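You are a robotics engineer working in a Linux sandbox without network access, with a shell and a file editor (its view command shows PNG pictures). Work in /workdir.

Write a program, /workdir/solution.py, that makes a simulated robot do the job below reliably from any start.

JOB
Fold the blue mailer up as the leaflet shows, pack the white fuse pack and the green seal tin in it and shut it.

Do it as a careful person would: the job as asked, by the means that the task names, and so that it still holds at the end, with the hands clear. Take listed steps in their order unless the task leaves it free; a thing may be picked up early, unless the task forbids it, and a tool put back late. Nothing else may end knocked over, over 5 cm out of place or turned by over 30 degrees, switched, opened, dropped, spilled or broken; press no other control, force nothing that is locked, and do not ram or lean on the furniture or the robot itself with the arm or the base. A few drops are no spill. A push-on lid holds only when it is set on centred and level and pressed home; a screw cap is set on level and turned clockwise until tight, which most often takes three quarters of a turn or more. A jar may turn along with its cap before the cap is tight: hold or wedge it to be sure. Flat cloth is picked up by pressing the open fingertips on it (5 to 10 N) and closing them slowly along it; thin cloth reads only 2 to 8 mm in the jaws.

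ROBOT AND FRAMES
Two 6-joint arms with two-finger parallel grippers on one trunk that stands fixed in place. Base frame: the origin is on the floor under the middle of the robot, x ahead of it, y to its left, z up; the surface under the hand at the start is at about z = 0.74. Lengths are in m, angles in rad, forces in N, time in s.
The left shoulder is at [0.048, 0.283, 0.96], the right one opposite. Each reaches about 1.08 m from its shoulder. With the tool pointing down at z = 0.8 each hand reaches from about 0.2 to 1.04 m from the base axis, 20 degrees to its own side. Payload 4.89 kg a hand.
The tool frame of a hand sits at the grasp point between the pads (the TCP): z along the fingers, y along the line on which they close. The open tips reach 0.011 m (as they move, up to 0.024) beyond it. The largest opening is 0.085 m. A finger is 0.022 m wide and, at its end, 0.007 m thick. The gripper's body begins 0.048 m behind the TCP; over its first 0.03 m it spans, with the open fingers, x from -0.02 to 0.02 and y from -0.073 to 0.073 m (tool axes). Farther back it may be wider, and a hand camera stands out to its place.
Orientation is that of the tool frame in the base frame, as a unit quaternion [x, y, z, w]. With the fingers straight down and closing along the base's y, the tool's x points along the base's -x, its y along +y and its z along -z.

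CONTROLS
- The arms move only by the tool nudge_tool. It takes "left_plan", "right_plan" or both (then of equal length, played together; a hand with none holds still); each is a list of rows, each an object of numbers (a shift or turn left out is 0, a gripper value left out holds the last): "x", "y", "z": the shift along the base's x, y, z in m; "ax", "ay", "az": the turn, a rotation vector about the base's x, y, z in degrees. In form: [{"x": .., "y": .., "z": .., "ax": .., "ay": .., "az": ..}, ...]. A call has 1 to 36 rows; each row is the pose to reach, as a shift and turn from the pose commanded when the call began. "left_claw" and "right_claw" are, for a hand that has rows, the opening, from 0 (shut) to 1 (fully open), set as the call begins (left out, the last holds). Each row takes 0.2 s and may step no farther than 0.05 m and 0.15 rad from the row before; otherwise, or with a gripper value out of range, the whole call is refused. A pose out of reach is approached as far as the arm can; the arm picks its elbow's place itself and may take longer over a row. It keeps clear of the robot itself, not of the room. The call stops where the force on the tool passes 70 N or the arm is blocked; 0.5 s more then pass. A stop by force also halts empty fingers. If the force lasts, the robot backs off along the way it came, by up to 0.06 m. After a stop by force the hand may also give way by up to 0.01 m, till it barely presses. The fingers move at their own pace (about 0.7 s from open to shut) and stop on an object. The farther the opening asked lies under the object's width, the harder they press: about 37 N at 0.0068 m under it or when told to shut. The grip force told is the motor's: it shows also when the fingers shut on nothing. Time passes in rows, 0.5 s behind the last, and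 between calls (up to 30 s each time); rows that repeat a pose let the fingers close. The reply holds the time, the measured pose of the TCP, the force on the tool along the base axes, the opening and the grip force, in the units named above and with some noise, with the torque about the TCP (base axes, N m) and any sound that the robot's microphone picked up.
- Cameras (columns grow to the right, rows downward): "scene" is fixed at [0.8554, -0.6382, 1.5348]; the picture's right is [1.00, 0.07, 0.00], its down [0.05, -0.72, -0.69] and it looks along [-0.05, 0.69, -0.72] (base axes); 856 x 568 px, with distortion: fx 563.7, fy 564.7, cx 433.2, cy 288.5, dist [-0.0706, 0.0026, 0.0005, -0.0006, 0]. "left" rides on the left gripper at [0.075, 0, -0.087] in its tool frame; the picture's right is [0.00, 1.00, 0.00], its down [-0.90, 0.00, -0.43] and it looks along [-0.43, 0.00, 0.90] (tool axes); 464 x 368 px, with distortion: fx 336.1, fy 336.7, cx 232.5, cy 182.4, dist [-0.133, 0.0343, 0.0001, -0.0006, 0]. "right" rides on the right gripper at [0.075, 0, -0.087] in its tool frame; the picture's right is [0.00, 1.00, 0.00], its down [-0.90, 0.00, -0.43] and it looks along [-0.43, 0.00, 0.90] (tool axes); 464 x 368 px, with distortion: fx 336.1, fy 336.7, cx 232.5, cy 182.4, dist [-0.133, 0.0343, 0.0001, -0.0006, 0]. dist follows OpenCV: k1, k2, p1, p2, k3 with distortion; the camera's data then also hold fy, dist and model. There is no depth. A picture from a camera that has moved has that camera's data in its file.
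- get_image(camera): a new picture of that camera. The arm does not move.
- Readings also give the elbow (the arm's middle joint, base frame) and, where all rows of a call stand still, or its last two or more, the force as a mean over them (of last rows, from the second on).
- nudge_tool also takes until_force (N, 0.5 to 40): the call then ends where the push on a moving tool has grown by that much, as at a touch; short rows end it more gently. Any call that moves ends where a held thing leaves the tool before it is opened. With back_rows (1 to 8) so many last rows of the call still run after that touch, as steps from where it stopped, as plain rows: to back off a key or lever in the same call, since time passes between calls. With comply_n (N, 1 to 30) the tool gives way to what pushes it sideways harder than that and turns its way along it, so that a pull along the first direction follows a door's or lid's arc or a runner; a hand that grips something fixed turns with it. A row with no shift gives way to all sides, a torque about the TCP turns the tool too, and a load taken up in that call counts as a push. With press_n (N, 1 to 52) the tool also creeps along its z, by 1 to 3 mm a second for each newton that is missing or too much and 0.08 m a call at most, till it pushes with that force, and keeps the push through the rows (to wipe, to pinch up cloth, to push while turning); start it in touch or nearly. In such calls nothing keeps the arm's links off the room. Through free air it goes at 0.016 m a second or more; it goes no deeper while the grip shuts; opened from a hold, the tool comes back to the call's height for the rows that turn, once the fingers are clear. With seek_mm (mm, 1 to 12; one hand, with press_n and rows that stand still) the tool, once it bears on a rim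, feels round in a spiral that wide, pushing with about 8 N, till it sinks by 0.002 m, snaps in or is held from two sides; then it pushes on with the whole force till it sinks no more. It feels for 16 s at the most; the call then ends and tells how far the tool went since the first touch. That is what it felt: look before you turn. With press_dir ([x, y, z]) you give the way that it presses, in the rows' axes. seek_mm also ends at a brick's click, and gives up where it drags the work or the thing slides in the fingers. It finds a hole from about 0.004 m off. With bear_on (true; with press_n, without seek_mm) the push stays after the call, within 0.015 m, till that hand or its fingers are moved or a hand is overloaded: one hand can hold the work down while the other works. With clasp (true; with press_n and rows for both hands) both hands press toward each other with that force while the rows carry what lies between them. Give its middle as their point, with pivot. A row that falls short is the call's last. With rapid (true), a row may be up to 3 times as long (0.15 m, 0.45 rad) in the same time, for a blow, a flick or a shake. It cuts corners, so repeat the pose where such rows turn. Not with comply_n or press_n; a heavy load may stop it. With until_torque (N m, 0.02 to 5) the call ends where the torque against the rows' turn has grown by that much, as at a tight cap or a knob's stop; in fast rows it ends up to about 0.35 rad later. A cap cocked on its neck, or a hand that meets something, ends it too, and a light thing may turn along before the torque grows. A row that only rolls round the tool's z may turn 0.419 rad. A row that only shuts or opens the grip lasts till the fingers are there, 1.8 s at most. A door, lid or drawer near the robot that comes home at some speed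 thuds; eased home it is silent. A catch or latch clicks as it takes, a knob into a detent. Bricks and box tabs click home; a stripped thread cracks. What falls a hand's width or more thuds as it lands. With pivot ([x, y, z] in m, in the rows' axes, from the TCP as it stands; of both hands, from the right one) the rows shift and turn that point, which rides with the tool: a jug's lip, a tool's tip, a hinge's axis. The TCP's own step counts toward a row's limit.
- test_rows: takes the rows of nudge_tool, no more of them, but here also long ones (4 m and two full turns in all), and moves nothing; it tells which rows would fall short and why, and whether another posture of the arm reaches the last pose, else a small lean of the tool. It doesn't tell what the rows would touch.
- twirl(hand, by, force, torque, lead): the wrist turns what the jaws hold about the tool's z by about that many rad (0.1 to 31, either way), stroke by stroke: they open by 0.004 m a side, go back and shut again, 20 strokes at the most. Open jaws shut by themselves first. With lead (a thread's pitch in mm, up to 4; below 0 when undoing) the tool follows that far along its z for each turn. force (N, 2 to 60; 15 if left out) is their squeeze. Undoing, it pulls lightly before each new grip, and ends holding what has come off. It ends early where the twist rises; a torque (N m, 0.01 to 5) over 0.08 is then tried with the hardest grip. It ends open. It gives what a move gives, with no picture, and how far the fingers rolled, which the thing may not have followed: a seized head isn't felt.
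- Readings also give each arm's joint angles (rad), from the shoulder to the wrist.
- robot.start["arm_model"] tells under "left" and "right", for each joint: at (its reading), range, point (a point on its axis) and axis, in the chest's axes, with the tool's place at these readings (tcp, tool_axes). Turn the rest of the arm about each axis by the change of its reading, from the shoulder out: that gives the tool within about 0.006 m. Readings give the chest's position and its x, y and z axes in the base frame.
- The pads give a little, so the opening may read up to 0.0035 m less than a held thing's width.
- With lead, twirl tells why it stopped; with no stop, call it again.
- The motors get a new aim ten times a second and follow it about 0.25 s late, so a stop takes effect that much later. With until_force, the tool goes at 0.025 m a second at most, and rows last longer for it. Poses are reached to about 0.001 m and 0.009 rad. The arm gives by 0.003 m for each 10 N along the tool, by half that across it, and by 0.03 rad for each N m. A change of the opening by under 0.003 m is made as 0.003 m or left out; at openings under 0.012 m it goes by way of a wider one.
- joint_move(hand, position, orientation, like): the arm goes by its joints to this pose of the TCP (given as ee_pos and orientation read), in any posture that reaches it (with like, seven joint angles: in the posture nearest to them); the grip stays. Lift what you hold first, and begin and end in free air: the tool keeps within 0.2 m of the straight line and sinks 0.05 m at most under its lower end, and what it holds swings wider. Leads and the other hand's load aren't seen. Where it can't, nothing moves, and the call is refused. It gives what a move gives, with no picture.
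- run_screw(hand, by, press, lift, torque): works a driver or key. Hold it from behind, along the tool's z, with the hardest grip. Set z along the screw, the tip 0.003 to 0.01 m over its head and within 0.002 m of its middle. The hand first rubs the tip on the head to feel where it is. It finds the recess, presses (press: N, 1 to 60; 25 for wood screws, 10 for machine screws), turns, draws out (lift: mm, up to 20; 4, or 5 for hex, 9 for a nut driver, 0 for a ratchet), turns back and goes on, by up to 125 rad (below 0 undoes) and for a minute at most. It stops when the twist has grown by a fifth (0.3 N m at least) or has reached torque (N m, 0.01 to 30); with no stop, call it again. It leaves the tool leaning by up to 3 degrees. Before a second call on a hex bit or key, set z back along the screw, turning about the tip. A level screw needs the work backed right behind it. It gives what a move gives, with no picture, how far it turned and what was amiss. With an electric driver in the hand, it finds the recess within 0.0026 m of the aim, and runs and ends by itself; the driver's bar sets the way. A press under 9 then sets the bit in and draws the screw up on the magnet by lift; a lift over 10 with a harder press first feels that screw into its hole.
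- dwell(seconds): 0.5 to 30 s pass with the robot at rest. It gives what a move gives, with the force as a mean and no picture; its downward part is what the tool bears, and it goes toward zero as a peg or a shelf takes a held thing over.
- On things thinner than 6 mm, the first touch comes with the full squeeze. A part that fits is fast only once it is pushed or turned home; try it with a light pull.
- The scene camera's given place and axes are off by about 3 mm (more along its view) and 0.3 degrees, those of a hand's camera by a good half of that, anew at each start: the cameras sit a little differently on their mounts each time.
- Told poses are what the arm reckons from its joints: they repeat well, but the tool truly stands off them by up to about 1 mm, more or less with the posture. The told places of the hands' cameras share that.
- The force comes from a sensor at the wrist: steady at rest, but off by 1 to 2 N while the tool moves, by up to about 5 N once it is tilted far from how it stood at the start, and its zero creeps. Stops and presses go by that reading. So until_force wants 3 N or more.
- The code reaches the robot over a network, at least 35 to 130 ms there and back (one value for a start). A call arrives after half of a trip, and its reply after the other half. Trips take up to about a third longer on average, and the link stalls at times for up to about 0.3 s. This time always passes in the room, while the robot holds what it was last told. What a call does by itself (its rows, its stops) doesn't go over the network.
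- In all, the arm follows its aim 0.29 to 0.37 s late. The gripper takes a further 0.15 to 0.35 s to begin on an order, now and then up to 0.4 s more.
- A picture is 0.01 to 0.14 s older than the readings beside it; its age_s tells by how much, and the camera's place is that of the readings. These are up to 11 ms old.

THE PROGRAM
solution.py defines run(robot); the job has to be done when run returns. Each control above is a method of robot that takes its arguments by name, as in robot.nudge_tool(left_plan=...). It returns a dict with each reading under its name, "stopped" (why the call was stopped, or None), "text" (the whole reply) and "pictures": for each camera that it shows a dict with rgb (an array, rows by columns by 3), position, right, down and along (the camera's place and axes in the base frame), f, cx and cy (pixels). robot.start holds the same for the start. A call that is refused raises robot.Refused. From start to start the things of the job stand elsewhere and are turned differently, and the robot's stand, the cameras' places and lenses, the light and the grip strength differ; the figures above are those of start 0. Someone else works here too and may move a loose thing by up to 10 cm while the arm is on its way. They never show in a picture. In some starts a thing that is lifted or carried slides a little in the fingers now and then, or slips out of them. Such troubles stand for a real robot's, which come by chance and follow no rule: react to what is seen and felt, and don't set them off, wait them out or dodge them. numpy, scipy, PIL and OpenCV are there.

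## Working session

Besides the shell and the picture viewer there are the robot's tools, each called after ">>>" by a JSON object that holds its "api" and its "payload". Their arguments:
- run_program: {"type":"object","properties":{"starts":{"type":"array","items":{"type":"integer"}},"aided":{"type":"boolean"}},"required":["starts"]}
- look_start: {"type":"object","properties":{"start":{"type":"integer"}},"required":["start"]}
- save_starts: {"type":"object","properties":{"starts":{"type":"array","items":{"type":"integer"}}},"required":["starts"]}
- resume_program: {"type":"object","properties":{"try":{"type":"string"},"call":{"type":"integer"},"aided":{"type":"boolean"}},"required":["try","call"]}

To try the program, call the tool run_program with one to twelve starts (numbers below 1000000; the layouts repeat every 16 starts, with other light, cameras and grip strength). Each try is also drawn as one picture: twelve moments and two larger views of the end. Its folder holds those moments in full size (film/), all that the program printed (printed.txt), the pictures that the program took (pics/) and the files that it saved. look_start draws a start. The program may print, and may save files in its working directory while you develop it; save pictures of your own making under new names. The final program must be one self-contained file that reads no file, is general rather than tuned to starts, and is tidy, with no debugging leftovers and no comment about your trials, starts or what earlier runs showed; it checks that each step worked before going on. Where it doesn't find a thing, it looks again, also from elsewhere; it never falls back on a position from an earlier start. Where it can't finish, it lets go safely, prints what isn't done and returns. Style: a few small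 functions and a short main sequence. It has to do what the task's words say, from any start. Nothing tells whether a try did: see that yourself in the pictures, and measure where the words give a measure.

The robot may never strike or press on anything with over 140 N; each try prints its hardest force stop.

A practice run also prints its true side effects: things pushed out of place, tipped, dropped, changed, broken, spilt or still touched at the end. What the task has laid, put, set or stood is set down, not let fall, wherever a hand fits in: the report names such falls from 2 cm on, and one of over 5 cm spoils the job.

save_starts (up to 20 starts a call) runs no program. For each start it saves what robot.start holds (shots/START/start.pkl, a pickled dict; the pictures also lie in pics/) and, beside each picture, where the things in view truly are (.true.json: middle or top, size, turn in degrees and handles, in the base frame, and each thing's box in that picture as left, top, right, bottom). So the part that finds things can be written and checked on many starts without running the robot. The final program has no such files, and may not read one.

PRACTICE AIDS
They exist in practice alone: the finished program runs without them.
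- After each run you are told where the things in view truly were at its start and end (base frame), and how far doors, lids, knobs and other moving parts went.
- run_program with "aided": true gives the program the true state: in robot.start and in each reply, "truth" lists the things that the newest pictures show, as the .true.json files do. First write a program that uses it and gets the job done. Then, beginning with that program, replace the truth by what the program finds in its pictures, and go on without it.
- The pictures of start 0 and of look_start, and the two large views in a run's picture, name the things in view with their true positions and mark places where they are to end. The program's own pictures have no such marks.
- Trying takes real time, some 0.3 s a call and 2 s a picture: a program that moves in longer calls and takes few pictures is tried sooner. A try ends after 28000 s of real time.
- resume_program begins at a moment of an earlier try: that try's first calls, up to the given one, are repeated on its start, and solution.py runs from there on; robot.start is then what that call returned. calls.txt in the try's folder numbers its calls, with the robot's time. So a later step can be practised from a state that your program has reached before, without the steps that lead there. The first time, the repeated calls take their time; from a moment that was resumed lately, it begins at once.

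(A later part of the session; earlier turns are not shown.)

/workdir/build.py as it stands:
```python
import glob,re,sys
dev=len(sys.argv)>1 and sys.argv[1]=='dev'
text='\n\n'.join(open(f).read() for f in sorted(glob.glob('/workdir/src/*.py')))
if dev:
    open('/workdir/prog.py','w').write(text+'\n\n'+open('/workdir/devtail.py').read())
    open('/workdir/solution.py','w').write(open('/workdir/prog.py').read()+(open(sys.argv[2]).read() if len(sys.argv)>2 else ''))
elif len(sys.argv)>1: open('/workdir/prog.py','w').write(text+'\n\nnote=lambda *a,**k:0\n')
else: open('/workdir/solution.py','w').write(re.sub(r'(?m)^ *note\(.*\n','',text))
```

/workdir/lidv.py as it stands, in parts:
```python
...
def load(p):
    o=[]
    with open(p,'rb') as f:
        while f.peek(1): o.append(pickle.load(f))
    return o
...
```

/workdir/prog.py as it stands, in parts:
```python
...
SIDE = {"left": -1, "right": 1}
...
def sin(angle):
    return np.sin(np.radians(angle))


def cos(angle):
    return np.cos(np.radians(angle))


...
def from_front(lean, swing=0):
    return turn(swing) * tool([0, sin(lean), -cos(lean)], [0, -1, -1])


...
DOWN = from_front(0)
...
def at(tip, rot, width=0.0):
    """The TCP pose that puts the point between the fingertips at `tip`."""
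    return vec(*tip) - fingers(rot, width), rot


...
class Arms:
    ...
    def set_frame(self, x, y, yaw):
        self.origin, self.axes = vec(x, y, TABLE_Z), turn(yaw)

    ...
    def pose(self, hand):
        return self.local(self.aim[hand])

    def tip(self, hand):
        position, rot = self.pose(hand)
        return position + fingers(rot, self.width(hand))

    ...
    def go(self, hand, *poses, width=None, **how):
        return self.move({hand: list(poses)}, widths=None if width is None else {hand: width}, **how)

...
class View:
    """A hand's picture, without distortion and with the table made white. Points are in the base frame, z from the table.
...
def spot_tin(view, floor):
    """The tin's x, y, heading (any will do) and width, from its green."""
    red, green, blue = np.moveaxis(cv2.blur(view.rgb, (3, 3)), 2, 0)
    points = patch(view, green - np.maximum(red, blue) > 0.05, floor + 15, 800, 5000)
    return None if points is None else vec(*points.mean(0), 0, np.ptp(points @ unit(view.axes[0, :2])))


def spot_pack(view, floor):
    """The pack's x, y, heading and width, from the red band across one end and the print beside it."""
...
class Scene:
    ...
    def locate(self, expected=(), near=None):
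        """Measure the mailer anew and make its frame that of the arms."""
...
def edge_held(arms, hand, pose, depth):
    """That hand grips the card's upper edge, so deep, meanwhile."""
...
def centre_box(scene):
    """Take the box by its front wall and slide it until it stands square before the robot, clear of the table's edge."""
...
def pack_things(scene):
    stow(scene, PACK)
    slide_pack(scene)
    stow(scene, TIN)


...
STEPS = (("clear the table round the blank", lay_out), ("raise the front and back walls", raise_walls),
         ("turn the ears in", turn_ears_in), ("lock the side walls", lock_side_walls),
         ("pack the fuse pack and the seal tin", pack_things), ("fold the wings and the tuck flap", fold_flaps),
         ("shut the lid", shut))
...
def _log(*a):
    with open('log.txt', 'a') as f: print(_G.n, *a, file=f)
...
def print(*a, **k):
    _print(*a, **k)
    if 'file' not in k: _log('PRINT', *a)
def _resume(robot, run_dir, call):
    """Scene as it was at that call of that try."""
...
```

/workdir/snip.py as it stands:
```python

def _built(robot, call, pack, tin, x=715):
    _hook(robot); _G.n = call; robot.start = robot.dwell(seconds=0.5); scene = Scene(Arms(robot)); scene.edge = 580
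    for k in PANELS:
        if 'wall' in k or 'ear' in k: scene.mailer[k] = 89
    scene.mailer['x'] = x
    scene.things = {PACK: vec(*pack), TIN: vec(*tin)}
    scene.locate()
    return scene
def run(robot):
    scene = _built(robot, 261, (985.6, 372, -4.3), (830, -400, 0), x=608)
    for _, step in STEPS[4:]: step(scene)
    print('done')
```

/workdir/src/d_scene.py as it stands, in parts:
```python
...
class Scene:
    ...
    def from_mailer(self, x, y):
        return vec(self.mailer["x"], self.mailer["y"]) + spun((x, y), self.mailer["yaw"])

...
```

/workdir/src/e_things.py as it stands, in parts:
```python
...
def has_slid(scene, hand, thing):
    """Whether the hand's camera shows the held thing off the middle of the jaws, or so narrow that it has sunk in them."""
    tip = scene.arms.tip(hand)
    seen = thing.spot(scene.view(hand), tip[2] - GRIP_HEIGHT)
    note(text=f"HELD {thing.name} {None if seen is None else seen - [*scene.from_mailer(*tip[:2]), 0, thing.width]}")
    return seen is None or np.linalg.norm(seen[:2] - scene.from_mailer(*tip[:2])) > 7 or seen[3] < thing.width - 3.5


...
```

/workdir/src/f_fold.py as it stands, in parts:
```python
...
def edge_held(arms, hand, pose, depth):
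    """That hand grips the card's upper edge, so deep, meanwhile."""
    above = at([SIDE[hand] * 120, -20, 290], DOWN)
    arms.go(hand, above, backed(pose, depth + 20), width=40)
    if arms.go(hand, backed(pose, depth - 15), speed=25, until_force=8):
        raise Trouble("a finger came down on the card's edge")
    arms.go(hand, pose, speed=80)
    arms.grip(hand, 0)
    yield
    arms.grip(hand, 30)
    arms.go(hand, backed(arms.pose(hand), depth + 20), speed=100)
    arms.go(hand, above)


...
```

```bash
cd /workdir && cut -c1-150 runs/066_start78/log.txt | head -60
```

```text
265 LOC [608.6  -0.4 -91.6] err [-1.4  1.6 -0.6] ag 0.94    t=531.7
276 LOC [705.    0.3 -89.9] err [0.  2.3 0.1] ag 0.93    t=556.1
278    saw fuse pack [986.1 372.2  -4.3] err (array([0.1, 1.2]), 9, 0)
280    saw fuse pack [985.1 372.3  -4. ] err (array([-0.9,  1.3]), 9, 0)
286    HELD fuse pack [20.5  2.5  0.9 -6.9] l[1 0 2]w45 r[0 0 1]w0
287 PRINT Backing off: the fuse pack has slid in the jaws
289    lowered to [-255.2   60.4   16.1] l[ 0 -1  1]w45 r[1 1 1]w0
294    saw fuse pack [795.  257.9   0.2] err (array([-1. ,  1.9]), 9, 0)
297 LOC [704.2   0.  -89.7] err [-0.8  2.   0.3] ag 0.93    t=587.0
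299    saw fuse pack [795.4 257.2   0.6] err (array([-0.6,  1.2]), 9, 0)
301    saw fuse pack [794.5 256.5   0. ] err (array([-1.5,  0.5]), 9, 0)
307    HELD fuse pack [-0.8  1.7  0.6 -2.9] l[1 0 0]w45 r[0 0 1]w0
309    HELD fuse pack [-0.9  1.9 -0.1 -3. ] l[ 0 -1 -1]w45 r[0 0 1]w0
311    lowered to [-28.    1.5   7.5] l[0 0 1]w45 r[0 0 1]w0
316    saw fuse pack [705.7  31.4   0.8] err (array([-1.3,  2.4]), 12, 0)
316    fuse pack in mailer at [-31.4   1.7  90.6] l[0 0 0]w0 r[0 0 1]w0
319 LOC [704.8  -0.3 -90. ] err [-1.2  1.7 -0. ] ag 0.85    t=621.5
325    saw fuse pack [705.5  52.4   0.3] err (array([-0.5,  1.4]), 12, 0)
325    fuse pack in mailer at [-52.7   0.7  90.3] l[0 0 1]w0 r[0 0 1]w0
328    saw seal tin [ 829.2 -398.3    0. ] err (array([-0.8,  1.7]), 9, 0)
330    saw seal tin [ 828.6 -398.2    0. ] err (array([-1.4,  1.8]), 9, 0)
336    HELD seal tin [-1.   1.5  0.  -1. ] l[0 0 0]w0 r[0 0 0]w54
338    HELD seal tin [-1.8  1.7  0.  -1. ] l[0 0 1]w0 r[0 1 0]w54
340    lowered to [24.  -2.   7.5] l[0 0 0]w0 r[0 0 2]w54
345    saw seal tin [705.  -22.3   0. ] err (array([1. , 1.7]), 12, 0)
345    seal tin in mailer at [22.   0.1 90. ] l[1 0 1]w0 r[0 0 0]w0
348 LOC [705.1   0.4 -90.2] err [-0.9  2.4 -0.2] ag 0.85    t=667.4
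356    over l[0 1 1]w3 r[-2 -2  1]w0
365 LOC [707.4   0.3 -91.1] err [ 1.4  2.3 -1.1] ag 0.85 Rw=91(88) lid=1(-1)   t=710.1
373    over l[-1  2  1]w0 r[ 1 -1  1]w3
382 LOC [710.1   0.9 -92.1] err [ 1.1  1.9 -1.1] ag 0.85 Lw=88(86) lid=1(-1)   t=753.3
400    STOP stopped in row 4 (left hand): the held thing left the tool; the commanded pose is now the measured one l[0 0 1]w60 r[0 1 0]w30 []
405 LOC [710.4   0.9 -91.8] err [ 1.4  1.9 -0.8] ag 0.82 tuck=50(54) lid=26(24)   t=805.6
413    key 28 l[-2  0 21]w62 r[0 0 1]w54
414    key 38 l[-2  0 21]w62 r[0 1 2]w54
415    key 48 l[-2  0 21]w62 r[-1  0  3]w52
416    key 52 l[-2  0 21]w62 r[-3  2  4]w48
417    STOP stopped in row 2 (right hand): the held thing left the tool; the commanded pose is now the measured one l[-1  1  4]w60 r[-1  1  3]w40 []
418    key 54 l[-2  1 23]w62 r[-4 -1  4]w39
419    69 l[-2  1 23]w62 r[-3  2  4]w40
420    shut l[-2  1 23]w62 r[1 0 4]w39
424    STOP stopped in row 4 (left hand): the held thing left the tool; the commanded pose is now the measured one l[0 0 1]w60 r[0 1 0]w38 []
429 LOC [710.7   0.5 -91.5] err [-0.3  1.5 -0.5] ag 0.86 lid=94 tuck=96   t=860.2
432    outline 63 63 l[0 0 1]w0 r[0 0 0]w0
432 PRINT done
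```

```bash
cd /workdir && python3 build.py lib && python3 - <<'E'
import cv2, numpy as np, json, glob
import prog as S
np.set_printoptions(precision=1,suppress=True)
for d in sorted(glob.glob('runs/06[14]_start*')+glob.glob('runs/05[79]_start*')):
    out={'P':[], 'T':[]}
    for j in sorted(glob.glob(d+'/pics/*_left.json')+glob.glob(d+'/pics/*_right.json')):
        if j.endswith('true.json'): continue
        p=json.load(open(j))
        if not 0.878<p['position'][2]<0.89: continue
        p['rgb']=cv2.imread(j[:-5]+'.png')[...,::-1]
        v=S.View(p,75,np.zeros(6))
        if 'left' in j:
            s=S.spot_pack(v,0)
            if s is not None:
                near=np.dot([S.cos(s[2]),S.sin(s[2])],p['along'][:2])>0
                out['P'].append(f"{s[3]:.1f}{'n' if near else 'F'}")
        else:
            s=S.spot_tin(v,0)
            if s is not None: out['T'].append(f"{s[3]:.1f}")
    print(d[5:],*out['P'],'|',*out['T'])
E
```

```text
057_start32 45.2F 43.2F | 57.0 57.0 56.0
057_start33 45.0n 44.0n 44.0n | 54.0 54.0 53.0 54.1 54.0 54.0
057_start34 44.3n 44.0n | 54.0
057_start35 45.0F 44.2F 45.2F | 55.0
057_start38 44.7n 44.0n 44.2n 44.4n 43.4n 44.1n | 55.0 54.0 54.0 54.0
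057_start46 44.7n 44.0n 44.0n | 55.0 55.0
059_start48 43.9F | 56.0 55.0
059_start49 44.7n 43.0n 44.4n 43.2n | 54.0 54.1 54.1
059_start50 44.3n 44.0n 44.5n 44.8n | 55.0 54.0 55.0
059_start51 44.1F 43.0F 44.0F | 55.0
059_start54 43.3n 42.0n 43.4n 42.4n 43.4n 42.3n | 55.0 55.0
061_start64 45.8F | 55.0 54.0 54.0
061_start65 44.4n 43.0n | 53.0 54.0
061_start66 45.5n 45.2n | 56.0 55.0
061_start67 45.0F 45.0F | 55.0
061_start68 45.3n 44.2n | 56.0 56.0
061_start69 44.0F 42.1F | 54.0
061_start70 46.1n 45.0n | 56.1 56.0
061_start71 44.6F 44.1F | 56.0 56.0
064_start72 43.3n 42.1n | 55.0 55.0
064_start73 44.8n 44.1n | 55.0
064_start74 46.5F 23.2F 45.2F | 54.0 54.0
064_start75 44.2n 44.3n | 55.0 55.0
064_start76 45.3F 44.0F | 55.0
064_start77 45.2F 45.4F 45.0F | 55.0 56.0
064_start78 43.8n 43.0n | 54.0 54.0
064_start79 44.5n 42.1n | 53.0 53.0
```

```bash
cd /workdir && cp old/src_064/b_eyes.py old/src_064/d_scene.py src/ && python3 - <<'E'
def sub(p, old, new):
    s=open(p).read(); assert s.count(old)==1, (p, old, s.count(old)); open(p,'w').write(s.replace(old,new))
sub('src/e_things.py','''off the middle of the jaws, or so narrow that it has sunk in them."""''','''off the middle of the jaws."""''')
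sub('src/e_things.py','''seen - [*scene.from_mailer(*tip[:2]), 0, thing.width]}''','''seen - [*scene.from_mailer(*tip[:2]), 0]}''')
sub('src/e_things.py',''') > 7 or seen[3] < thing.width - 3.5''',''') > 5''')
s=open('snip.py').read()
s=s[:s.index('def run')]+'''def run(robot):
    if robot.start['clock'] < 600:
        scene = _built(robot, 289, (797.6, 253.9, 0), (830, -400, 0))
        pack_things(scene)
    else:
        scene = _built(robot, 333, (750, -9, 0), (720, -77, 0))
        for _, step in STEPS[5:]: step(scene)
    print('done')
'''
open('snip.py','w').write(s)
E
python3 build.py dev snip.py; sed -n '289p;333p' runs/064_start78/calls.txt
```

```text
289 580.1 s nudge_tool
333 655.7 s nudge_tool
```

>>> {"api": "resume_program", "payload": {"try": "064_start78", "call": 289, "aided": true}}

```text
start 78: the program ran to its end; ended at 689 s after 71 calls; force stops 1, the hardest at 105 N; side effects: none; picture: runs/067_start78/film.png
truly, at the start (base frame, m): blue mailer middle [0.791, -0.071, 0.741], turned 27.0 degrees; white fuse pack middle [0.986, 0.371, 0.749], turned -4.0 degrees; blue mailer inside top [0.789, -0.068, 0.743], turned 27.0 degrees; green seal tin middle [0.72, -0.294, 0.749], turned 106.0 degrees; blue mailer tuck flap middle [0.669, 0.164, 0.741], turned to -0.0 degrees (shut 90.0, open 0.0); blue mailer left inner wall middle [0.614, -0.163, 0.741], turned to 0.0 degrees (shut 90.0, open 0.0); blue mailer right lid wing middle [0.806, 0.139, 0.741], turned to 0.0 degrees (shut 90.0, open 0.0); blue mailer lid middle [0.708, 0.088, 0.741], turned to -0.0 degrees (shut 90.0, open 0.0); blue mailer left wall top middle [0.644, -0.147, 0.741], turned to -0.0 degrees (shut 90.0, open 0.0); blue mailer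 left front ear middle [0.724, -0.206, 0.741], turned to -0.0 degrees (shut 90.0, open 0.0); blue mailer left outer wall middle [0.675, -0.131, 0.741], turned to -0.0 degrees (shut 90.0, open 0.0); blue mailer left lid wing middle [0.61, 0.038, 0.741], turned to 0.0 degrees (shut 90.0, open 0.0); blue mailer back wall middle [0.749, 0.009, 0.741], turned to -0.0 degrees (shut 90.0, open 0.0); blue mailer right back ear middle [0.857, 0.063, 0.741], turned to 0.0 degrees (shut 90.0, open 0.0); blue mailer left back ear middle [0.642, -0.048, 0.741], turned to 0.0 degrees (shut 90.0, open 0.0); blue mailer front wall middle [0.832, -0.152, 0.741], turned to 0.0 degrees (shut 90.0, open 0.0)
truly, at the end (base frame, m): blue mailer middle [0.704, -0.001, 0.741], turned -90.0 degrees; white fuse pack middle [0.709, 0.052, 0.752], turned 0.0 degrees; blue mailer inside top [0.708, -0.001, 0.743], turned -90.0 degrees; green seal tin middle [0.702, -0.023, 0.752], turned 105.0 degrees; blue mailer right lid wing middle [0.764, -0.111, 0.863], turned to -0.4 degrees (shut 90.0, open 0.0); blue mailer left lid wing middle [0.764, 0.109, 0.863], turned to 0.4 degrees (shut 90.0, open 0.0); blue mailer tuck flap middle [0.764, -0.001, 0.947], turned to 0.2 degrees (shut 90.0, open 0.0); blue mailer right wall top middle [0.704, -0.096, 0.805], turned to 90.0 degrees (shut 90.0, open 0.0); blue mailer left wall top middle [0.704, 0.094, 0.805], turned to 89.2 degrees (shut 90.0, open 0.0); blue mailer right outer wall middle [0.704, -0.099, 0.773], turned to 89.6 degrees (shut 90.0, open 0.0); blue mailer left outer wall middle [0.704, 0.098, 0.773], turned to 89.6 degrees (shut 90.0, open 0.0); blue mailer right inner wall middle [0.704, -0.092, 0.774], turned to 89.4 degrees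 (shut 90.0, open 0.0); blue mailer left inner wall middle [0.704, 0.09, 0.774], turned to 90.2 degrees (shut 90.0, open 0.0); blue mailer lid middle [0.764, -0.001, 0.862], turned to 0.2 degrees (shut 90.0, open 0.0); blue mailer right back ear middle [0.737, -0.096, 0.772], turned to 89.5 degrees (shut 90.0, open 0.0); blue mailer front wall middle [0.645, -0.001, 0.773], turned to 90.3 degrees (shut 90.0, open 0.0)
truly, parts that move: blue mailer tuck flap turns from 90 (shut) to 0 (open) degrees: -0 at the start, -0 to 0.2 on the way, 0.2 at the end; blue mailer left inner wall turns from 90 (shut) to 0 (open) degrees: 0 at the start, 0 to 96.6 on the way, 90.2 at the end; blue mailer right lid wing turns from 90 (shut) to 0 (open) degrees: 0 at the start, -0.5 to 0 on the way, -0.4 at the end; blue mailer lid turns from 90 (shut) to 0 (open) degrees: -0 at the start, -0 to 0.2 on the way, 0.2 at the end; blue mailer left wall top turns from 90 (shut) to 0 (open) degrees: -0 at the start, -0 to 89.2 on the way, 89.2 at the end; blue mailer left front ear turns from 90 (shut) to 0 (open) degrees: -0 at the start, -0 to 89.5 on the way, 89.5 at the end; blue mailer left outer wall turns from 90 (shut) to 0 (open) degrees: -0 at the start, -0 to 89.6 on the way, 89.6 at the end; blue mailer left lid wing turns from 90 (shut) to 0 (open) degrees: 0 at the start, 0 to 0.4 on the way, 0.4 at the end
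Backing off: the fingers came down on something at the fuse pack
done
```

>>> {"api": "resume_program", "payload": {"try": "064_start78", "call": 333, "aided": true}}

```text
start 78: the program ran to its end; ended at 881 s after 98 calls; force stops 0; side effects: none; picture: runs/068_start78/film.png
truly, at the start (base frame, m): blue mailer middle [0.791, -0.071, 0.741], turned 27.0 degrees; white fuse pack middle [0.986, 0.371, 0.749], turned -4.0 degrees; blue mailer inside top [0.789, -0.068, 0.743], turned 27.0 degrees; green seal tin middle [0.72, -0.294, 0.749], turned 106.0 degrees; blue mailer tuck flap middle [0.669, 0.164, 0.741], turned to -0.0 degrees (shut 90.0, open 0.0); blue mailer left inner wall middle [0.614, -0.163, 0.741], turned to 0.0 degrees (shut 90.0, open 0.0); blue mailer right lid wing middle [0.806, 0.139, 0.741], turned to 0.0 degrees (shut 90.0, open 0.0); blue mailer lid middle [0.708, 0.088, 0.741], turned to -0.0 degrees (shut 90.0, open 0.0); blue mailer left wall top middle [0.644, -0.147, 0.741], turned to -0.0 degrees (shut 90.0, open 0.0); blue mailer left front ear middle [0.724, -0.206, 0.741], turned to -0.0 degrees (shut 90.0, open 0.0); blue mailer left outer wall middle [0.675, -0.131, 0.741], turned to -0.0 degrees (shut 90.0, open 0.0); blue mailer left lid wing middle [0.61, 0.038, 0.741], turned to 0.0 degrees (shut 90.0, open 0.0); blue mailer back wall middle [0.749, 0.009, 0.741], turned to -0.0 degrees (shut 90.0, open 0.0); blue mailer right back ear middle [0.857, 0.063, 0.741], turned to 0.0 degrees (shut 90.0, open 0.0); blue mailer left back ear middle [0.642, -0.048, 0.741], turned to 0.0 degrees (shut 90.0, open 0.0); blue mailer front wall middle [0.832, -0.152, 0.741], turned to 0.0 degrees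 (shut 90.0, open 0.0)
truly, at the end (base frame, m): white fuse pack middle [0.634, -0.122, 0.749], turned -25.0 degrees; green seal tin middle [0.72, -0.129, 0.749], turned 65.0 degrees; blue mailer right wall top middle [0.713, -0.097, 0.805], turned to 89.8 degrees (shut 90.0, open 0.0); blue mailer left wall top middle [0.711, 0.094, 0.805], turned to 88.4 degrees (shut 90.0, open 0.0); blue mailer right lid wing middle [0.713, -0.089, 0.779], turned to 89.1 degrees (shut 90.0, open 0.0); blue mailer right outer wall middle [0.713, -0.1, 0.773], turned to 89.6 degrees (shut 90.0, open 0.0); blue mailer left lid wing middle [0.712, 0.086, 0.779], turned to 89.1 degrees (shut 90.0, open 0.0); blue mailer left outer wall middle [0.711, 0.097, 0.773], turned to 89.6 degrees (shut 90.0, open 0.0); blue mailer right inner wall middle [0.713, -0.093, 0.774], turned to 89.6 degrees (shut 90.0, open 0.0); blue mailer left inner wall middle [0.711, 0.09, 0.774], turned to 90.9 degrees (shut 90.0, open 0.0); blue mailer lid middle [0.712, -0.002, 0.802], turned to 91.2 degrees (shut 90.0, open 0.0); blue mailer front wall middle [0.653, -0.002, 0.773], turned to 89.3 degrees (shut 90.0, open 0.0); blue mailer tuck flap middle [0.656, -0.002, 0.772], turned to 88.4 degrees (shut 90.0, open 0.0); blue mailer back wall middle [0.77, -0.001, 0.773], turned to 91.1 degrees (shut 90.0, open 0.0)
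truly, parts that move: blue mailer tuck flap turns from 90 (shut) to 0 (open) degrees: -0 at the start, -0.1 to 113.8 on the way, 88.4 at the end; blue mailer left inner wall turns from 90 (shut) to 0 (open) degrees: 0 at the start, 0 to 95.7 on the way, 90.9 at the end; blue mailer right lid wing turns from 90 (shut) to 0 (open) degrees: 0 at the start, -1 to 149.8 on the way, 89.1 at the end; blue mailer lid turns from 90 (shut) to 0 (open) degrees: -0 at the start, -4.4 to 91.2 on the way, 91.2 at the end; blue mailer left wall top turns from 90 (shut) to 0 (open) degrees: -0 at the start, -0 to 88.4 on the way, 88.4 at the end; blue mailer left front ear turns from 90 (shut) to 0 (open) degrees: -0 at the start, -0 to 89.5 on the way, 89.5 at the end; blue mailer left outer wall turns from 90 (shut) to 0 (open) degrees: -0 at the start, -0 to 90.4 on the way, 89.6 at the end; blue mailer left lid wing turns from 90 (shut) to 0 (open) degrees: 0 at the start, 0 to 148.5 on the way, 89.1 at the end
done
```

```bash
cd /workdir && for r in 067 068; do grep -E "LOC|STOP|PRINT|HELD|in mailer|outline" runs/${r}_start78/log.txt | grep -v "left the tool" | cut -c1-130; echo; done
```

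```text
293 LOC [694.3 135.4 -95.1] err [0.3 1.4 0.9] ag 0.79    t=584.2
304 LOC [704.    0.8 -90.9] err [ 0.   1.8 -0.9] ag 0.84    t=609.6
323 PRINT Backing off: the fingers came down on something at the fuse pack
331 LOC [703.9   0.9 -90.5] err [-0.1  1.9 -0.5] ag 0.84    t=643.3
337    fuse pack in mailer at [-52.7   4.4  91.4] l[-1  0  0]w0 r[0 0 1]w0
348    HELD seal tin [-2.   1.8  0. ] l[ 1 -1  1]w0 r[0 0 0]w54
350    HELD seal tin [-1.9  2.5  0. ] l[ 1 -1  1]w0 r[0 0 0]w54
357    seal tin in mailer at [21.9 -1.5 90.5] l[ 0 -1  0]w0 r[0 0 1]w0
360 LOC [703.9   0.7 -90.6] err [-0.1  1.7 -0.6] ag 0.85    t=688.5
360 PRINT done

337 LOC [681.8  88.3 -95.2] err [ 0.8  1.3 -0.2] ag 0.95    t=659.1
348 LOC [705.    0.5 -90.1] err [-0.   1.5 -0.1] ag 0.94    t=683.0
365 LOC [707.4   0.9 -90.4] err [ 1.4  1.9 -0.4] ag 0.95 Rw=95(88) lid=1(-1)   t=725.8
382 LOC [709.6   1.  -90.3] err [ 1.6  2.  -0.3] ag 0.93 Lw=88(87) lid=1(-1)   t=769.5
404 LOC [711.2  -0.3 -90. ] err [ 1.2  0.7 -0. ] ag 0.92 tuck=50(53) lid=26(23)   t=820.5
428 LOC [711.6  -0.3 -90. ] err [-0.4  1.7  0. ] ag 0.86 lid=93(91) tuck=95(88)   t=874.2
431    outline 62 62 l[ 0 -1  1]w0 r[0 0 1]w0
431 PRINT done
```

```bash
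cd /workdir && head -22 runs/067_start78/log.txt | cut -c1-150; ls runs/067_start78/film; ls runs/067_start78/pics | grep png | tr '\n' ' '; sed -n '272,292p' runs/067_start78/calls.txt | tr '\n' ';'
```

```text
293 LOC [694.3 135.4 -95.1] err [0.3 1.4 0.9] ag 0.79    t=584.2
304 LOC [704.    0.8 -90.9] err [ 0.   1.8 -0.9] ag 0.84    t=609.6
318    saw fuse pack [707.6  33.4   4.9] err (array([-0.4,  0.4]), 12, 0)
320    saw fuse pack [711.1  29.9   2.6] err (array([ 3.1, -3.1]), 12, 0)
322    saw fuse pack [710.1  30.3   2.8] err (array([ 2.1, -2.7]), 12, 0)
323 PRINT Backing off: the fingers came down on something at the fuse pack
328    saw fuse pack [707.7  34.6   4.8] err (array([-0.3,  1.6]), 12, 0)
331 LOC [703.9   0.9 -90.5] err [-0.1  1.9 -0.5] ag 0.84    t=643.3
337    saw fuse pack [708.9  53.5   0.8] err (array([-0.1,  1.5]), 12, 0)
337    fuse pack in mailer at [-52.7   4.4  91.4] l[-1  0  0]w0 r[0 0 1]w0
340    saw seal tin [ 829.3 -397.9    0. ] err (array([-0.7,  2.1]), 9, 0)
342    saw seal tin [ 829.2 -398.2    0. ] err (array([-0.8,  1.8]), 9, 0)
348    HELD seal tin [-2.   1.8  0. ] l[ 1 -1  1]w0 r[0 0 0]w54
350    HELD seal tin [-1.9  2.5  0. ] l[ 1 -1  1]w0 r[0 0 0]w54
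352    lowered to [24.  -2.   7.5] l[ 0 -1  1]w0 r[0 1 1]w54
357    saw seal tin [702.3 -21.1   0. ] err (array([0.3, 1.9]), 12, 0)
357    seal tin in mailer at [21.9 -1.5 90.5] l[ 0 -1  0]w0 r[0 0 1]w0
360 LOC [703.9   0.7 -90.6] err [-0.1  1.7 -0.6] ag 0.85    t=688.5
360 PRINT done
00_541s.png
01_541s.png
02_570s.png
03_570s.png
04_600s.png
05_600s.png
06_634s.png
07_634s.png
08_669s.png
09_669s.png
10_689s.png
11_689s.png
339_left.png 340_right.png 351_left.png 352_right.png 354_left.png 360_left.png 361_right.png 363_left.png 364_right.png 366_left.png 368_left.png 370_left.png 377_left.png 379_left.png 380_right.png 386_left.png 389_right.png 391_right.png 398_right.png 400_right.png 407_right.png 409_left.png 410_right.png 272 549.1 s nudge_tool;273 549.3 s get_image;274 552.1 s nudge_tool;275 554.3 s nudge_tool;276 555.5 s nudge_tool;277 559.7 s nudge_tool;278 562.4 s nudge_tool;279 566.4 s nudge_tool;280 567.5 s nudge_tool;281 570.4 s nudge_tool;282 571.5 s nudge_tool;283 572.5 s nudge_tool;284 574.5 s nudge_tool;285 575.9 s nudge_tool;286 577.8 s nudge_tool;287 579.0 s nudge_tool;288 579.1 s get_image;289 581.7 s nudge_tool;290 582.9 s dwell;291 584.2 s nudge_tool;292 584.3 s get_image;
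```

View /workdir/runs/067_start78/film.png

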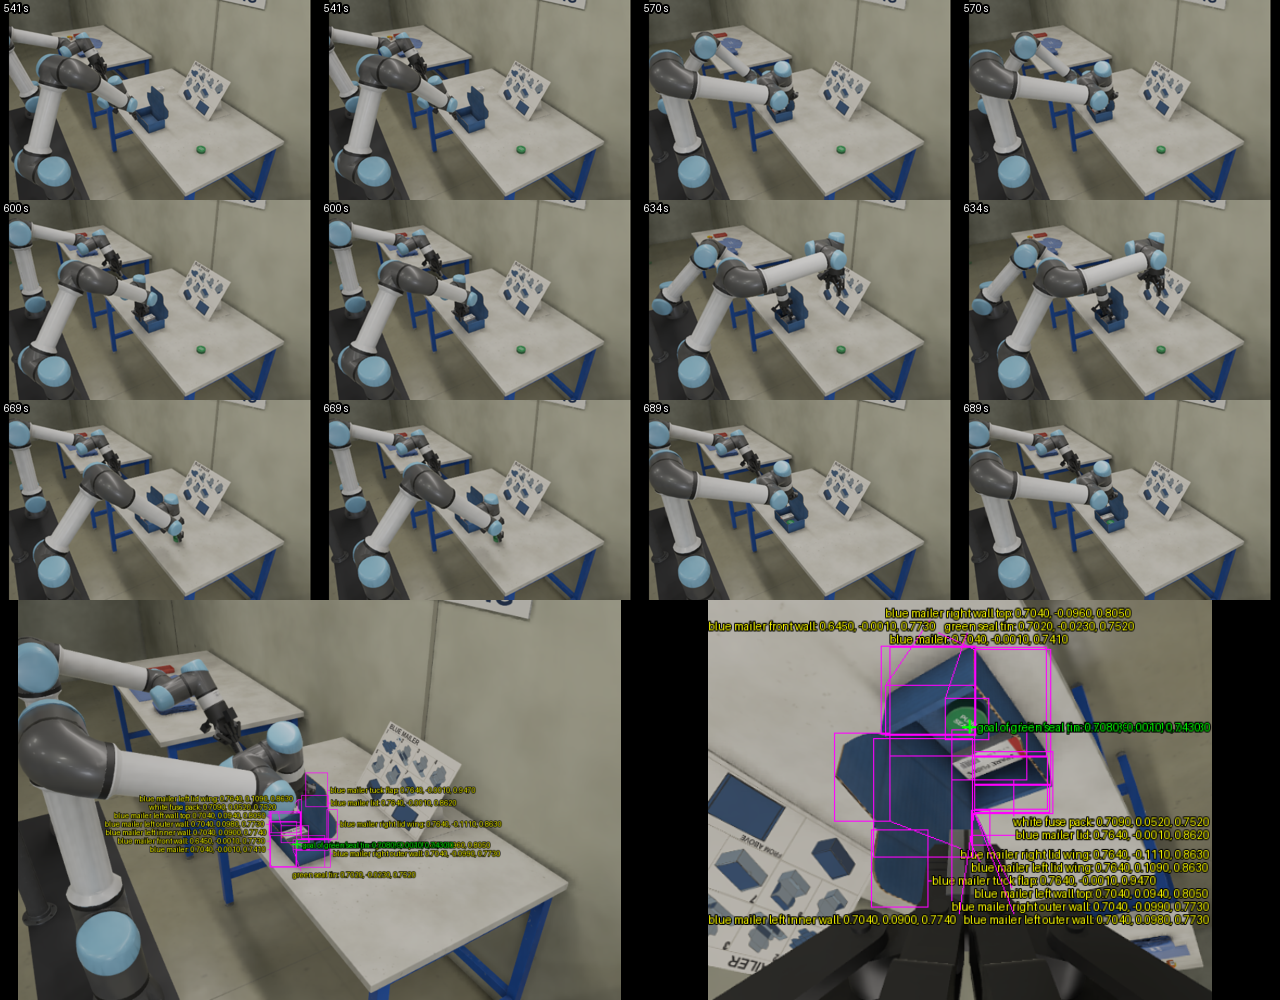

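```bash
cd /workdir && cat > snip.py <<'E'

def _knock(scene, x, y, yaw):
    arms = scene.arms; pose = at([0, -59, 36], from_front(0, 90), 3)
    with edge_held(arms, "right", pose, 29):
        arms.set_frame(x, y, yaw); arms.go("right", pose, speed=60, spin=20)
    _log('PRINT knocked to', x, y, yaw)
    scene.locate(near=scene.from_mailer(0, 0))
def run(robot):
    scene = _resume(robot, '066_start78', 276)
    for p in ((760, -90, -125), (680, 100, -115), (790, 40, -55)):
        _knock(scene, *p); centre_box(scene)
    _knock(scene, 729, -55, -110)
    pack_things(scene)
    _knock(scene, 690, 60, -65)
    for _, step in STEPS[5:]: step(scene)
    print('done')
E
python3 build.py dev snip.py; tail -3 runs/066_start78/calls.txt; head -2 runs/066_start78/calls.txt
```

```text
430 864.4 s nudge_tool
431 864.5 s get_image
432 866.3 s nudge_tool
1 1.8 s nudge_tool
2 1.9 s get_image
```

>>> {"api": "resume_program", "payload": {"try": "066_start78", "call": 276, "aided": true}}

```text
start 78: the program crashed; ended at 712 s after 80 calls; force stops 0; side effects: none; picture: runs/069_start78/film.png
truly, at the start (base frame, m): blue mailer middle [0.791, -0.071, 0.741], turned 27.0 degrees; white fuse pack middle [0.986, 0.371, 0.749], turned -4.0 degrees; blue mailer inside top [0.789, -0.068, 0.743], turned 27.0 degrees; green seal tin middle [0.72, -0.294, 0.749], turned 106.0 degrees; blue mailer tuck flap middle [0.669, 0.164, 0.741], turned to -0.0 degrees (shut 90.0, open 0.0); blue mailer left inner wall middle [0.614, -0.163, 0.741], turned to 0.0 degrees (shut 90.0, open 0.0); blue mailer right lid wing middle [0.806, 0.139, 0.741], turned to 0.0 degrees (shut 90.0, open 0.0); blue mailer lid middle [0.708, 0.088, 0.741], turned to -0.0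 degrees (shut 90.0, open 0.0); blue mailer left wall top middle [0.644, -0.147, 0.741], turned to -0.0 degrees (shut 90.0, open 0.0); blue mailer left front ear middle [0.724, -0.206, 0.741], turned to -0.0 degrees (shut 90.0, open 0.0); blue mailer left outer wall middle [0.675, -0.131, 0.741], turned to -0.0 degrees (shut 90.0, open 0.0); blue mailer left lid wing middle [0.61, 0.038, 0.741], turned to 0.0 degrees (shut 90.0, open 0.0); blue mailer back wall middle [0.749, 0.009, 0.741], turned to -0.0 degrees (shut 90.0, open 0.0); blue mailer right back ear middle [0.857, 0.063, 0.741], turned to 0.0 degrees (shut 90.0, open 0.0); blue mailer left back ear middle [0.642, -0.048, 0.741], turned to 0.0 degrees (shut 90.0, open 0.0); blue mailer front wall middle [0.832, -0.152, 0.741], turned to 0.0 degrees (shut 90.0, open 0.0)
truly, at the end (base frame, m): blue mailer middle [0.791, 0.038, 0.741], turned -55.0 degrees; blue mailer inside top [0.794, 0.04, 0.743], turned -55.0 degrees; green seal tin middle [0.83, -0.4, 0.749], turned 106.0 degrees; blue mailer left lid wing middle [0.777, 0.162, 0.863], turned to 0.4 degrees (shut 90.0, open 0.0); blue mailer tuck flap middle [0.84, 0.072, 0.947], turned to 0.2 degrees (shut 90.0, open 0.0); blue mailer left wall top middle [0.736, 0.116, 0.805], turned to 82.8 degrees (shut 90.0, open 0.0); blue mailer left outer wall middle [0.735, 0.119, 0.773], turned to 89.6 degrees (shut 90.0, open 0.0); blue mailer left inner wall middle [0.739, 0.113, 0.774], turned to 96.5 degrees (shut 90.0, open 0.0); blue mailer lid middle [0.84, 0.072, 0.862], turned to 0.2 degrees (shut 90.0, open 0.0); blue mailer front wall middle [0.743, 0.004, 0.773], turned to 90.3 degrees (shut 90.0, open 0.0); blue mailer right front ear middle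 [0.819, -0.059, 0.772], turned to 89.5 degrees (shut 90.0, open 0.0); blue mailer right wall top middle [0.845, -0.04, 0.805], turned to 90.0 degrees (shut 90.0, open 0.0); blue mailer back wall middle [0.84, 0.072, 0.773], turned to 89.5 degrees (shut 90.0, open 0.0); blue mailer right lid wing middle [0.903, -0.018, 0.863], turned to -0.4 degrees (shut 90.0, open 0.0); blue mailer right inner wall middle [0.843, -0.037, 0.774], turned to 89.4 degrees (shut 90.0, open 0.0); blue mailer right outer wall middle [0.847, -0.043, 0.773], turned to 89.6 degrees (shut 90.0, open 0.0)
truly, parts that move: blue mailer tuck flap turns from 90 (shut) to 0 (open) degrees: -0 at the start, -0 to 0.2 on the way, 0.2 at the end; blue mailer left inner wall turns from 90 (shut) to 0 (open) degrees: 0 at the start, 0 to 96.6 on the way, 96.5 at the end; blue mailer right lid wing turns from 90 (shut) to 0 (open) degrees: 0 at the start, -0.5 to 0 on the way, -0.4 at the end; blue mailer lid turns from 90 (shut) to 0 (open) degrees: -0 at the start, -0 to 0.4 on the way, 0.2 at the end; blue mailer left wall top turns from 90 (shut) to 0 (open) degrees: -0 at the start, -0 to 82.8 on the way, 82.8 at the end; blue mailer left front ear turns from 90 (shut) to 0 (open) degrees: -0 at the start, -0 to 89.5 on the way, 89.5 at the end; blue mailer left outer wall turns from 90 (shut) to 0 (open) degrees: -0 at the start, -0 to 89.6 on the way, 89.6 at the end; blue mailer left lid wing turns from 90 (shut) to 0 (open) degrees: 0 at the start, 0 to 0.4 on the way, 0.4 at the end
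Backing off: right hand out of reach, approached as far as the arm can
Backing off: right hand out of reach, approached as far as the arm can
Backing off: right hand out of reach, approached as far as the arm can
Backing off: right hand out of reach, approached as far as the arm can
Traceback (most recent call last):
  File "solution.py", line 1306, in run
    _knock(scene, *p); centre_box(scene)
                       ~~~~~~~~~~^^^^^^^
  File "solution.py", line 1040, in centre_box
    raise Stuck("the box did not come to stand square on the table")
<run_path>.Stuck: the box did not come to stand square on the table
```

```bash
cd /workdir && grep -E "LOC|STOP|PRINT|HELD|in mailer|outline" runs/069_start78/log.txt | grep -v "left the tool" | cut -c1-130
```

```text
285 PRINT knocked to 760 -90 -125
288 LOC [ 758.2  -89.2 -125.4] err [-0.8  3.8 -0.4] ag 0.90    t=580.5
299 LOC [704.4  -1.2 -90.6] err [-0.6  1.8 -0.6] ag 0.93    t=605.1
307 PRINT knocked to 680 100 -115
310 LOC [ 680.3   99.6 -115.2] err [ 1.3  1.6 -0.2] ag 0.95    t=629.7
321 LOC [704.   -0.5 -90.5] err [-1.   1.5 -0.5] ag 0.93    t=655.1
329 PRINT knocked to 790 40 -55
332 LOC [791.5  39.5 -53.7] err [0.5 1.5 1.3] ag 0.95    t=678.6
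333    STOP right hand out of reach, approached as far as the arm can l[0 0 1]w0 r[0 0 1]w40 ['row 8 (row 8: joint 3 at its end (1
333 PRINT Backing off: right hand out of reach, approached as far as the arm can
338 LOC [791.5  39.  -54. ] err [0.5 1.  1. ] ag 0.95    t=686.8
339    STOP right hand out of reach, approached as far as the arm can l[0 0 1]w0 r[0 1 0]w40 ['row 8 (row 8: joint 3 at its end (1
339 PRINT Backing off: right hand out of reach, approached as far as the arm can
344 LOC [791.3  39.7 -53.7] err [0.3 1.7 1.3] ag 0.95    t=695.2
345    STOP right hand out of reach, approached as far as the arm can l[ 0 -1  1]w0 r[0 0 0]w40 ['row 8 (row 8: joint 3 at its end
345 PRINT Backing off: right hand out of reach, approached as far as the arm can
350 LOC [791.5  38.7 -53.8] err [0.5 0.7 1.2] ag 0.95    t=703.8
351    STOP right hand out of reach, approached as far as the arm can l[ 0 -1  1]w0 r[-1  1  1]w40 ['row 8 (row 8: joint 3 at its 
351 PRINT Backing off: right hand out of reach, approached as far as the arm can
356 LOC [791.4  39.3 -53.9] err [0.4 1.3 1.1] ag 0.95    t=712.1
```

```bash
cd /workdir && python3 - <<'E'
def sub(p, old, new):
    s=open(p).read(); assert s.count(old)==1, (p, old, s.count(old)); open(p,'w').write(s.replace(old,new))
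sub('src/f_fold.py','''above = at([SIDE[hand] * 120, -20, 290], DOWN)''','''above = at([SIDE[hand] * 120, min(-20, pose[0][1] - 50), 290], DOWN)''')
sub('snip.py','''((760, -90, -125), (680, 100, -115), (790, 40, -55))''','''((790, 40, -55), (660, -70, -122), (680, 100, -62))''')
E
python3 build.py dev snip.py
```

```text
(no output)
```

>>> {"api": "resume_program", "payload": {"try": "066_start78", "call": 276, "aided": true}}

```text
start 78: the program ran to its end; ended at 1066 s after 247 calls; force stops 0; side effects: none; picture: runs/070_start78/film.png
truly, at the start (base frame, m): blue mailer middle [0.791, -0.071, 0.741], turned 27.0 degrees; white fuse pack middle [0.986, 0.371, 0.749], turned -4.0 degrees; blue mailer inside top [0.789, -0.068, 0.743], turned 27.0 degrees; green seal tin middle [0.72, -0.294, 0.749], turned 106.0 degrees; blue mailer tuck flap middle [0.669, 0.164, 0.741], turned to -0.0 degrees (shut 90.0, open 0.0); blue mailer left inner wall middle [0.614, -0.163, 0.741], turned to 0.0 degrees (shut 90.0, open 0.0); blue mailer right lid wing middle [0.806, 0.139, 0.741], turned to 0.0 degrees (shut 90.0, open 0.0); blue mailer lid middle [0.708, 0.088, 0.741], turned to -0.0 degrees (shut 90.0, open 0.0); blue mailer left wall top middle [0.644, -0.147, 0.741], turned to -0.0 degrees (shut 90.0, open 0.0); blue mailer left front ear middle [0.724, -0.206, 0.741], turned to -0.0 degrees (shut 90.0, open 0.0); blue mailer left outer wall middle [0.675, -0.131, 0.741], turned to -0.0 degrees (shut 90.0, open 0.0); blue mailer left lid wing middle [0.61, 0.038, 0.741], turned to 0.0 degrees (shut 90.0, open 0.0); blue mailer back wall middle [0.749, 0.009, 0.741], turned to -0.0 degrees (shut 90.0, open 0.0); blue mailer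 right back ear middle [0.857, 0.063, 0.741], turned to 0.0 degrees (shut 90.0, open 0.0); blue mailer left back ear middle [0.642, -0.048, 0.741], turned to 0.0 degrees (shut 90.0, open 0.0); blue mailer front wall middle [0.832, -0.152, 0.741], turned to 0.0 degrees (shut 90.0, open 0.0)
truly, at the end (base frame, m): blue mailer left wall top middle [0.712, 0.097, 0.805], turned to 83.2 degrees (shut 90.0, open 0.0); blue mailer right wall top middle [0.708, -0.093, 0.805], turned to 89.8 degrees (shut 90.0, open 0.0); blue mailer left lid wing middle [0.712, 0.089, 0.779], turned to 89.1 degrees (shut 90.0, open 0.0); blue mailer left outer wall middle [0.712, 0.1, 0.773], turned to 89.6 degrees (shut 90.0, open 0.0); blue mailer right lid wing middle [0.709, -0.086, 0.779], turned to 89.1 degrees (shut 90.0, open 0.0); blue mailer right outer wall middle [0.708, -0.097, 0.773], turned to 89.6 degrees (shut 90.0, open 0.0); blue mailer left inner wall middle [0.711, 0.093, 0.774], turned to 96.1 degrees (shut 90.0, open 0.0); blue mailer right inner wall middle [0.708, -0.09, 0.774], turned to 89.6 degrees (shut 90.0, open 0.0); blue mailer lid middle [0.71, 0.002, 0.802], turned to 91.1 degrees (shut 90.0, open 0.0); blue mailer front wall middle [0.65, 0.003, 0.773], turned to 89.2 degrees (shut 90.0, open 0.0); blue mailer tuck flap middle [0.653, 0.003, 0.772], turned to 88.5 degrees (shut 90.0, open 0.0); blue mailer back wall middle [0.768, 0.001, 0.773], turned to 91.2 degrees (shut 90.0, open 0.0)
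truly, parts that move: blue mailer tuck flap turns from 90 (shut) to 0 (open) degrees: -0 at the start, -0 to 114.8 on the way, 88.5 at the end; blue mailer left inner wall turns from 90 (shut) to 0 (open) degrees: 0 at the start, 0 to 96.6 on the way, 96.1 at the end; blue mailer right lid wing turns from 90 (shut) to 0 (open) degrees: 0 at the start, -0.5 to 150.2 on the way, 89.1 at the end; blue mailer lid turns from 90 (shut) to 0 (open) degrees: -0 at the start, -4.6 to 91.1 on the way, 91.1 at the end; blue mailer left wall top turns from 90 (shut) to 0 (open) degrees: -0 at the start, -0 to 83.2 on the way, 83.2 at the end; blue mailer left front ear turns from 90 (shut) to 0 (open) degrees: -0 at the start, -0 to 89.5 on the way, 89.5 at the end; blue mailer left outer wall turns from 90 (shut) to 0 (open) degrees: -0 at the start, -0 to 90.3 on the way, 89.6 at the end; blue mailer left lid wing turns from 90 (shut) to 0 (open) degrees: 0 at the start, 0 to 149.7 on the way, 89.1 at the end
done
```

```bash
cd /workdir && grep -E "LOC|STOP|PRINT|HELD|in mailer|outline" runs/070_start78/log.txt | grep -v "left the tool" | cut -c1-130
```

```text
285 PRINT knocked to 790 40 -55
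288 LOC [792.1  38.8 -53.5] err [1.1 1.8 1.5] ag 0.95    t=578.8
299 LOC [704.2   2.7 -90.4] err [-0.8  2.7 -0.4] ag 0.93    t=601.7
307 PRINT knocked to 660 -70 -122
310 LOC [ 659.4  -69.1 -122.9] err [ 0.4  2.9 -0.9] ag 0.93    t=625.4
321 LOC [704.4  -2.2 -90.3] err [-0.6  1.8 -0.3] ag 0.93    t=649.6
329 PRINT knocked to 680 100 -62
332 LOC [680.6  99.  -61.1] err [-0.4  1.   0.9] ag 0.96    t=672.3
343 LOC [704.2   2.2 -90.6] err [-0.8  2.2 -0.6] ag 0.92    t=695.2
351 PRINT knocked to 729 -55 -110
354 LOC [ 728.   -54.9 -111. ] err [-1.   3.1 -1. ] ag 0.92    t=718.1
365 LOC [703.5  -1.6 -90.1] err [-1.5  2.4 -0.1] ag 0.93    t=741.2
375    HELD fuse pack [-0.2  1.3  0.1] l[ 0  0 -1]w45 r[0 0 1]w0
377    HELD fuse pack [-0.1  1.6  0. ] l[ 0  0 -1]w45 r[0 0 1]w0
384    fuse pack in mailer at [-29.6   2.   90.1] l[0 0 0]w0 r[0 0 1]w0
387 LOC [704.4  -1.9 -90.4] err [-0.6  2.1 -0.4] ag 0.84    t=775.9
393    fuse pack in mailer at [-53.9  -0.1  91.1] l[-1  0  0]w0 r[0 0 1]w0
404    HELD seal tin [-2.   1.3  0. ] l[0 0 1]w0 r[0 1 0]w54
406    HELD seal tin [-1.8  1.4  0. ] l[ 0 -1  1]w0 r[0 1 0]w54
413    seal tin in mailer at [22.3 -0.  90.4] l[0 0 1]w0 r[0 0 0]w0
416 LOC [704.1  -1.6 -90.2] err [-0.9  2.4 -0.2] ag 0.86    t=821.8
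424 PRINT knocked to 690 60 -65
427 LOC [691.2  58.4 -64.2] err [0.2 0.4 0.8] ag 0.84    t=844.0
438 LOC [704.7   2.1 -90.4] err [-0.3  2.1 -0.4] ag 0.85    t=866.6
455 LOC [706.6   2.8 -91.1] err [ 0.6  1.8 -1.1] ag 0.85 Rw=92(88) lid=1(-1)   t=909.1
472 LOC [708.3   3.7 -91.3] err [ 1.3  1.7 -0.3] ag 0.85 Lw=92(88) lid=1(-1)   t=952.5
495 LOC [709.2   3.7 -91.2] err [ 1.2  1.7 -0.2] ag 0.82 tuck=50(54) lid=25(23)   t=1005.0
520 LOC [709.3   2.9 -91.8] err [-0.7  0.9 -0.8] ag 0.86 lid=94(91) tuck=94(88)   t=1060.3
523    outline 62 63 l[ 0 -1  0]w0 r[-1  0  1]w0
523 PRINT done
```

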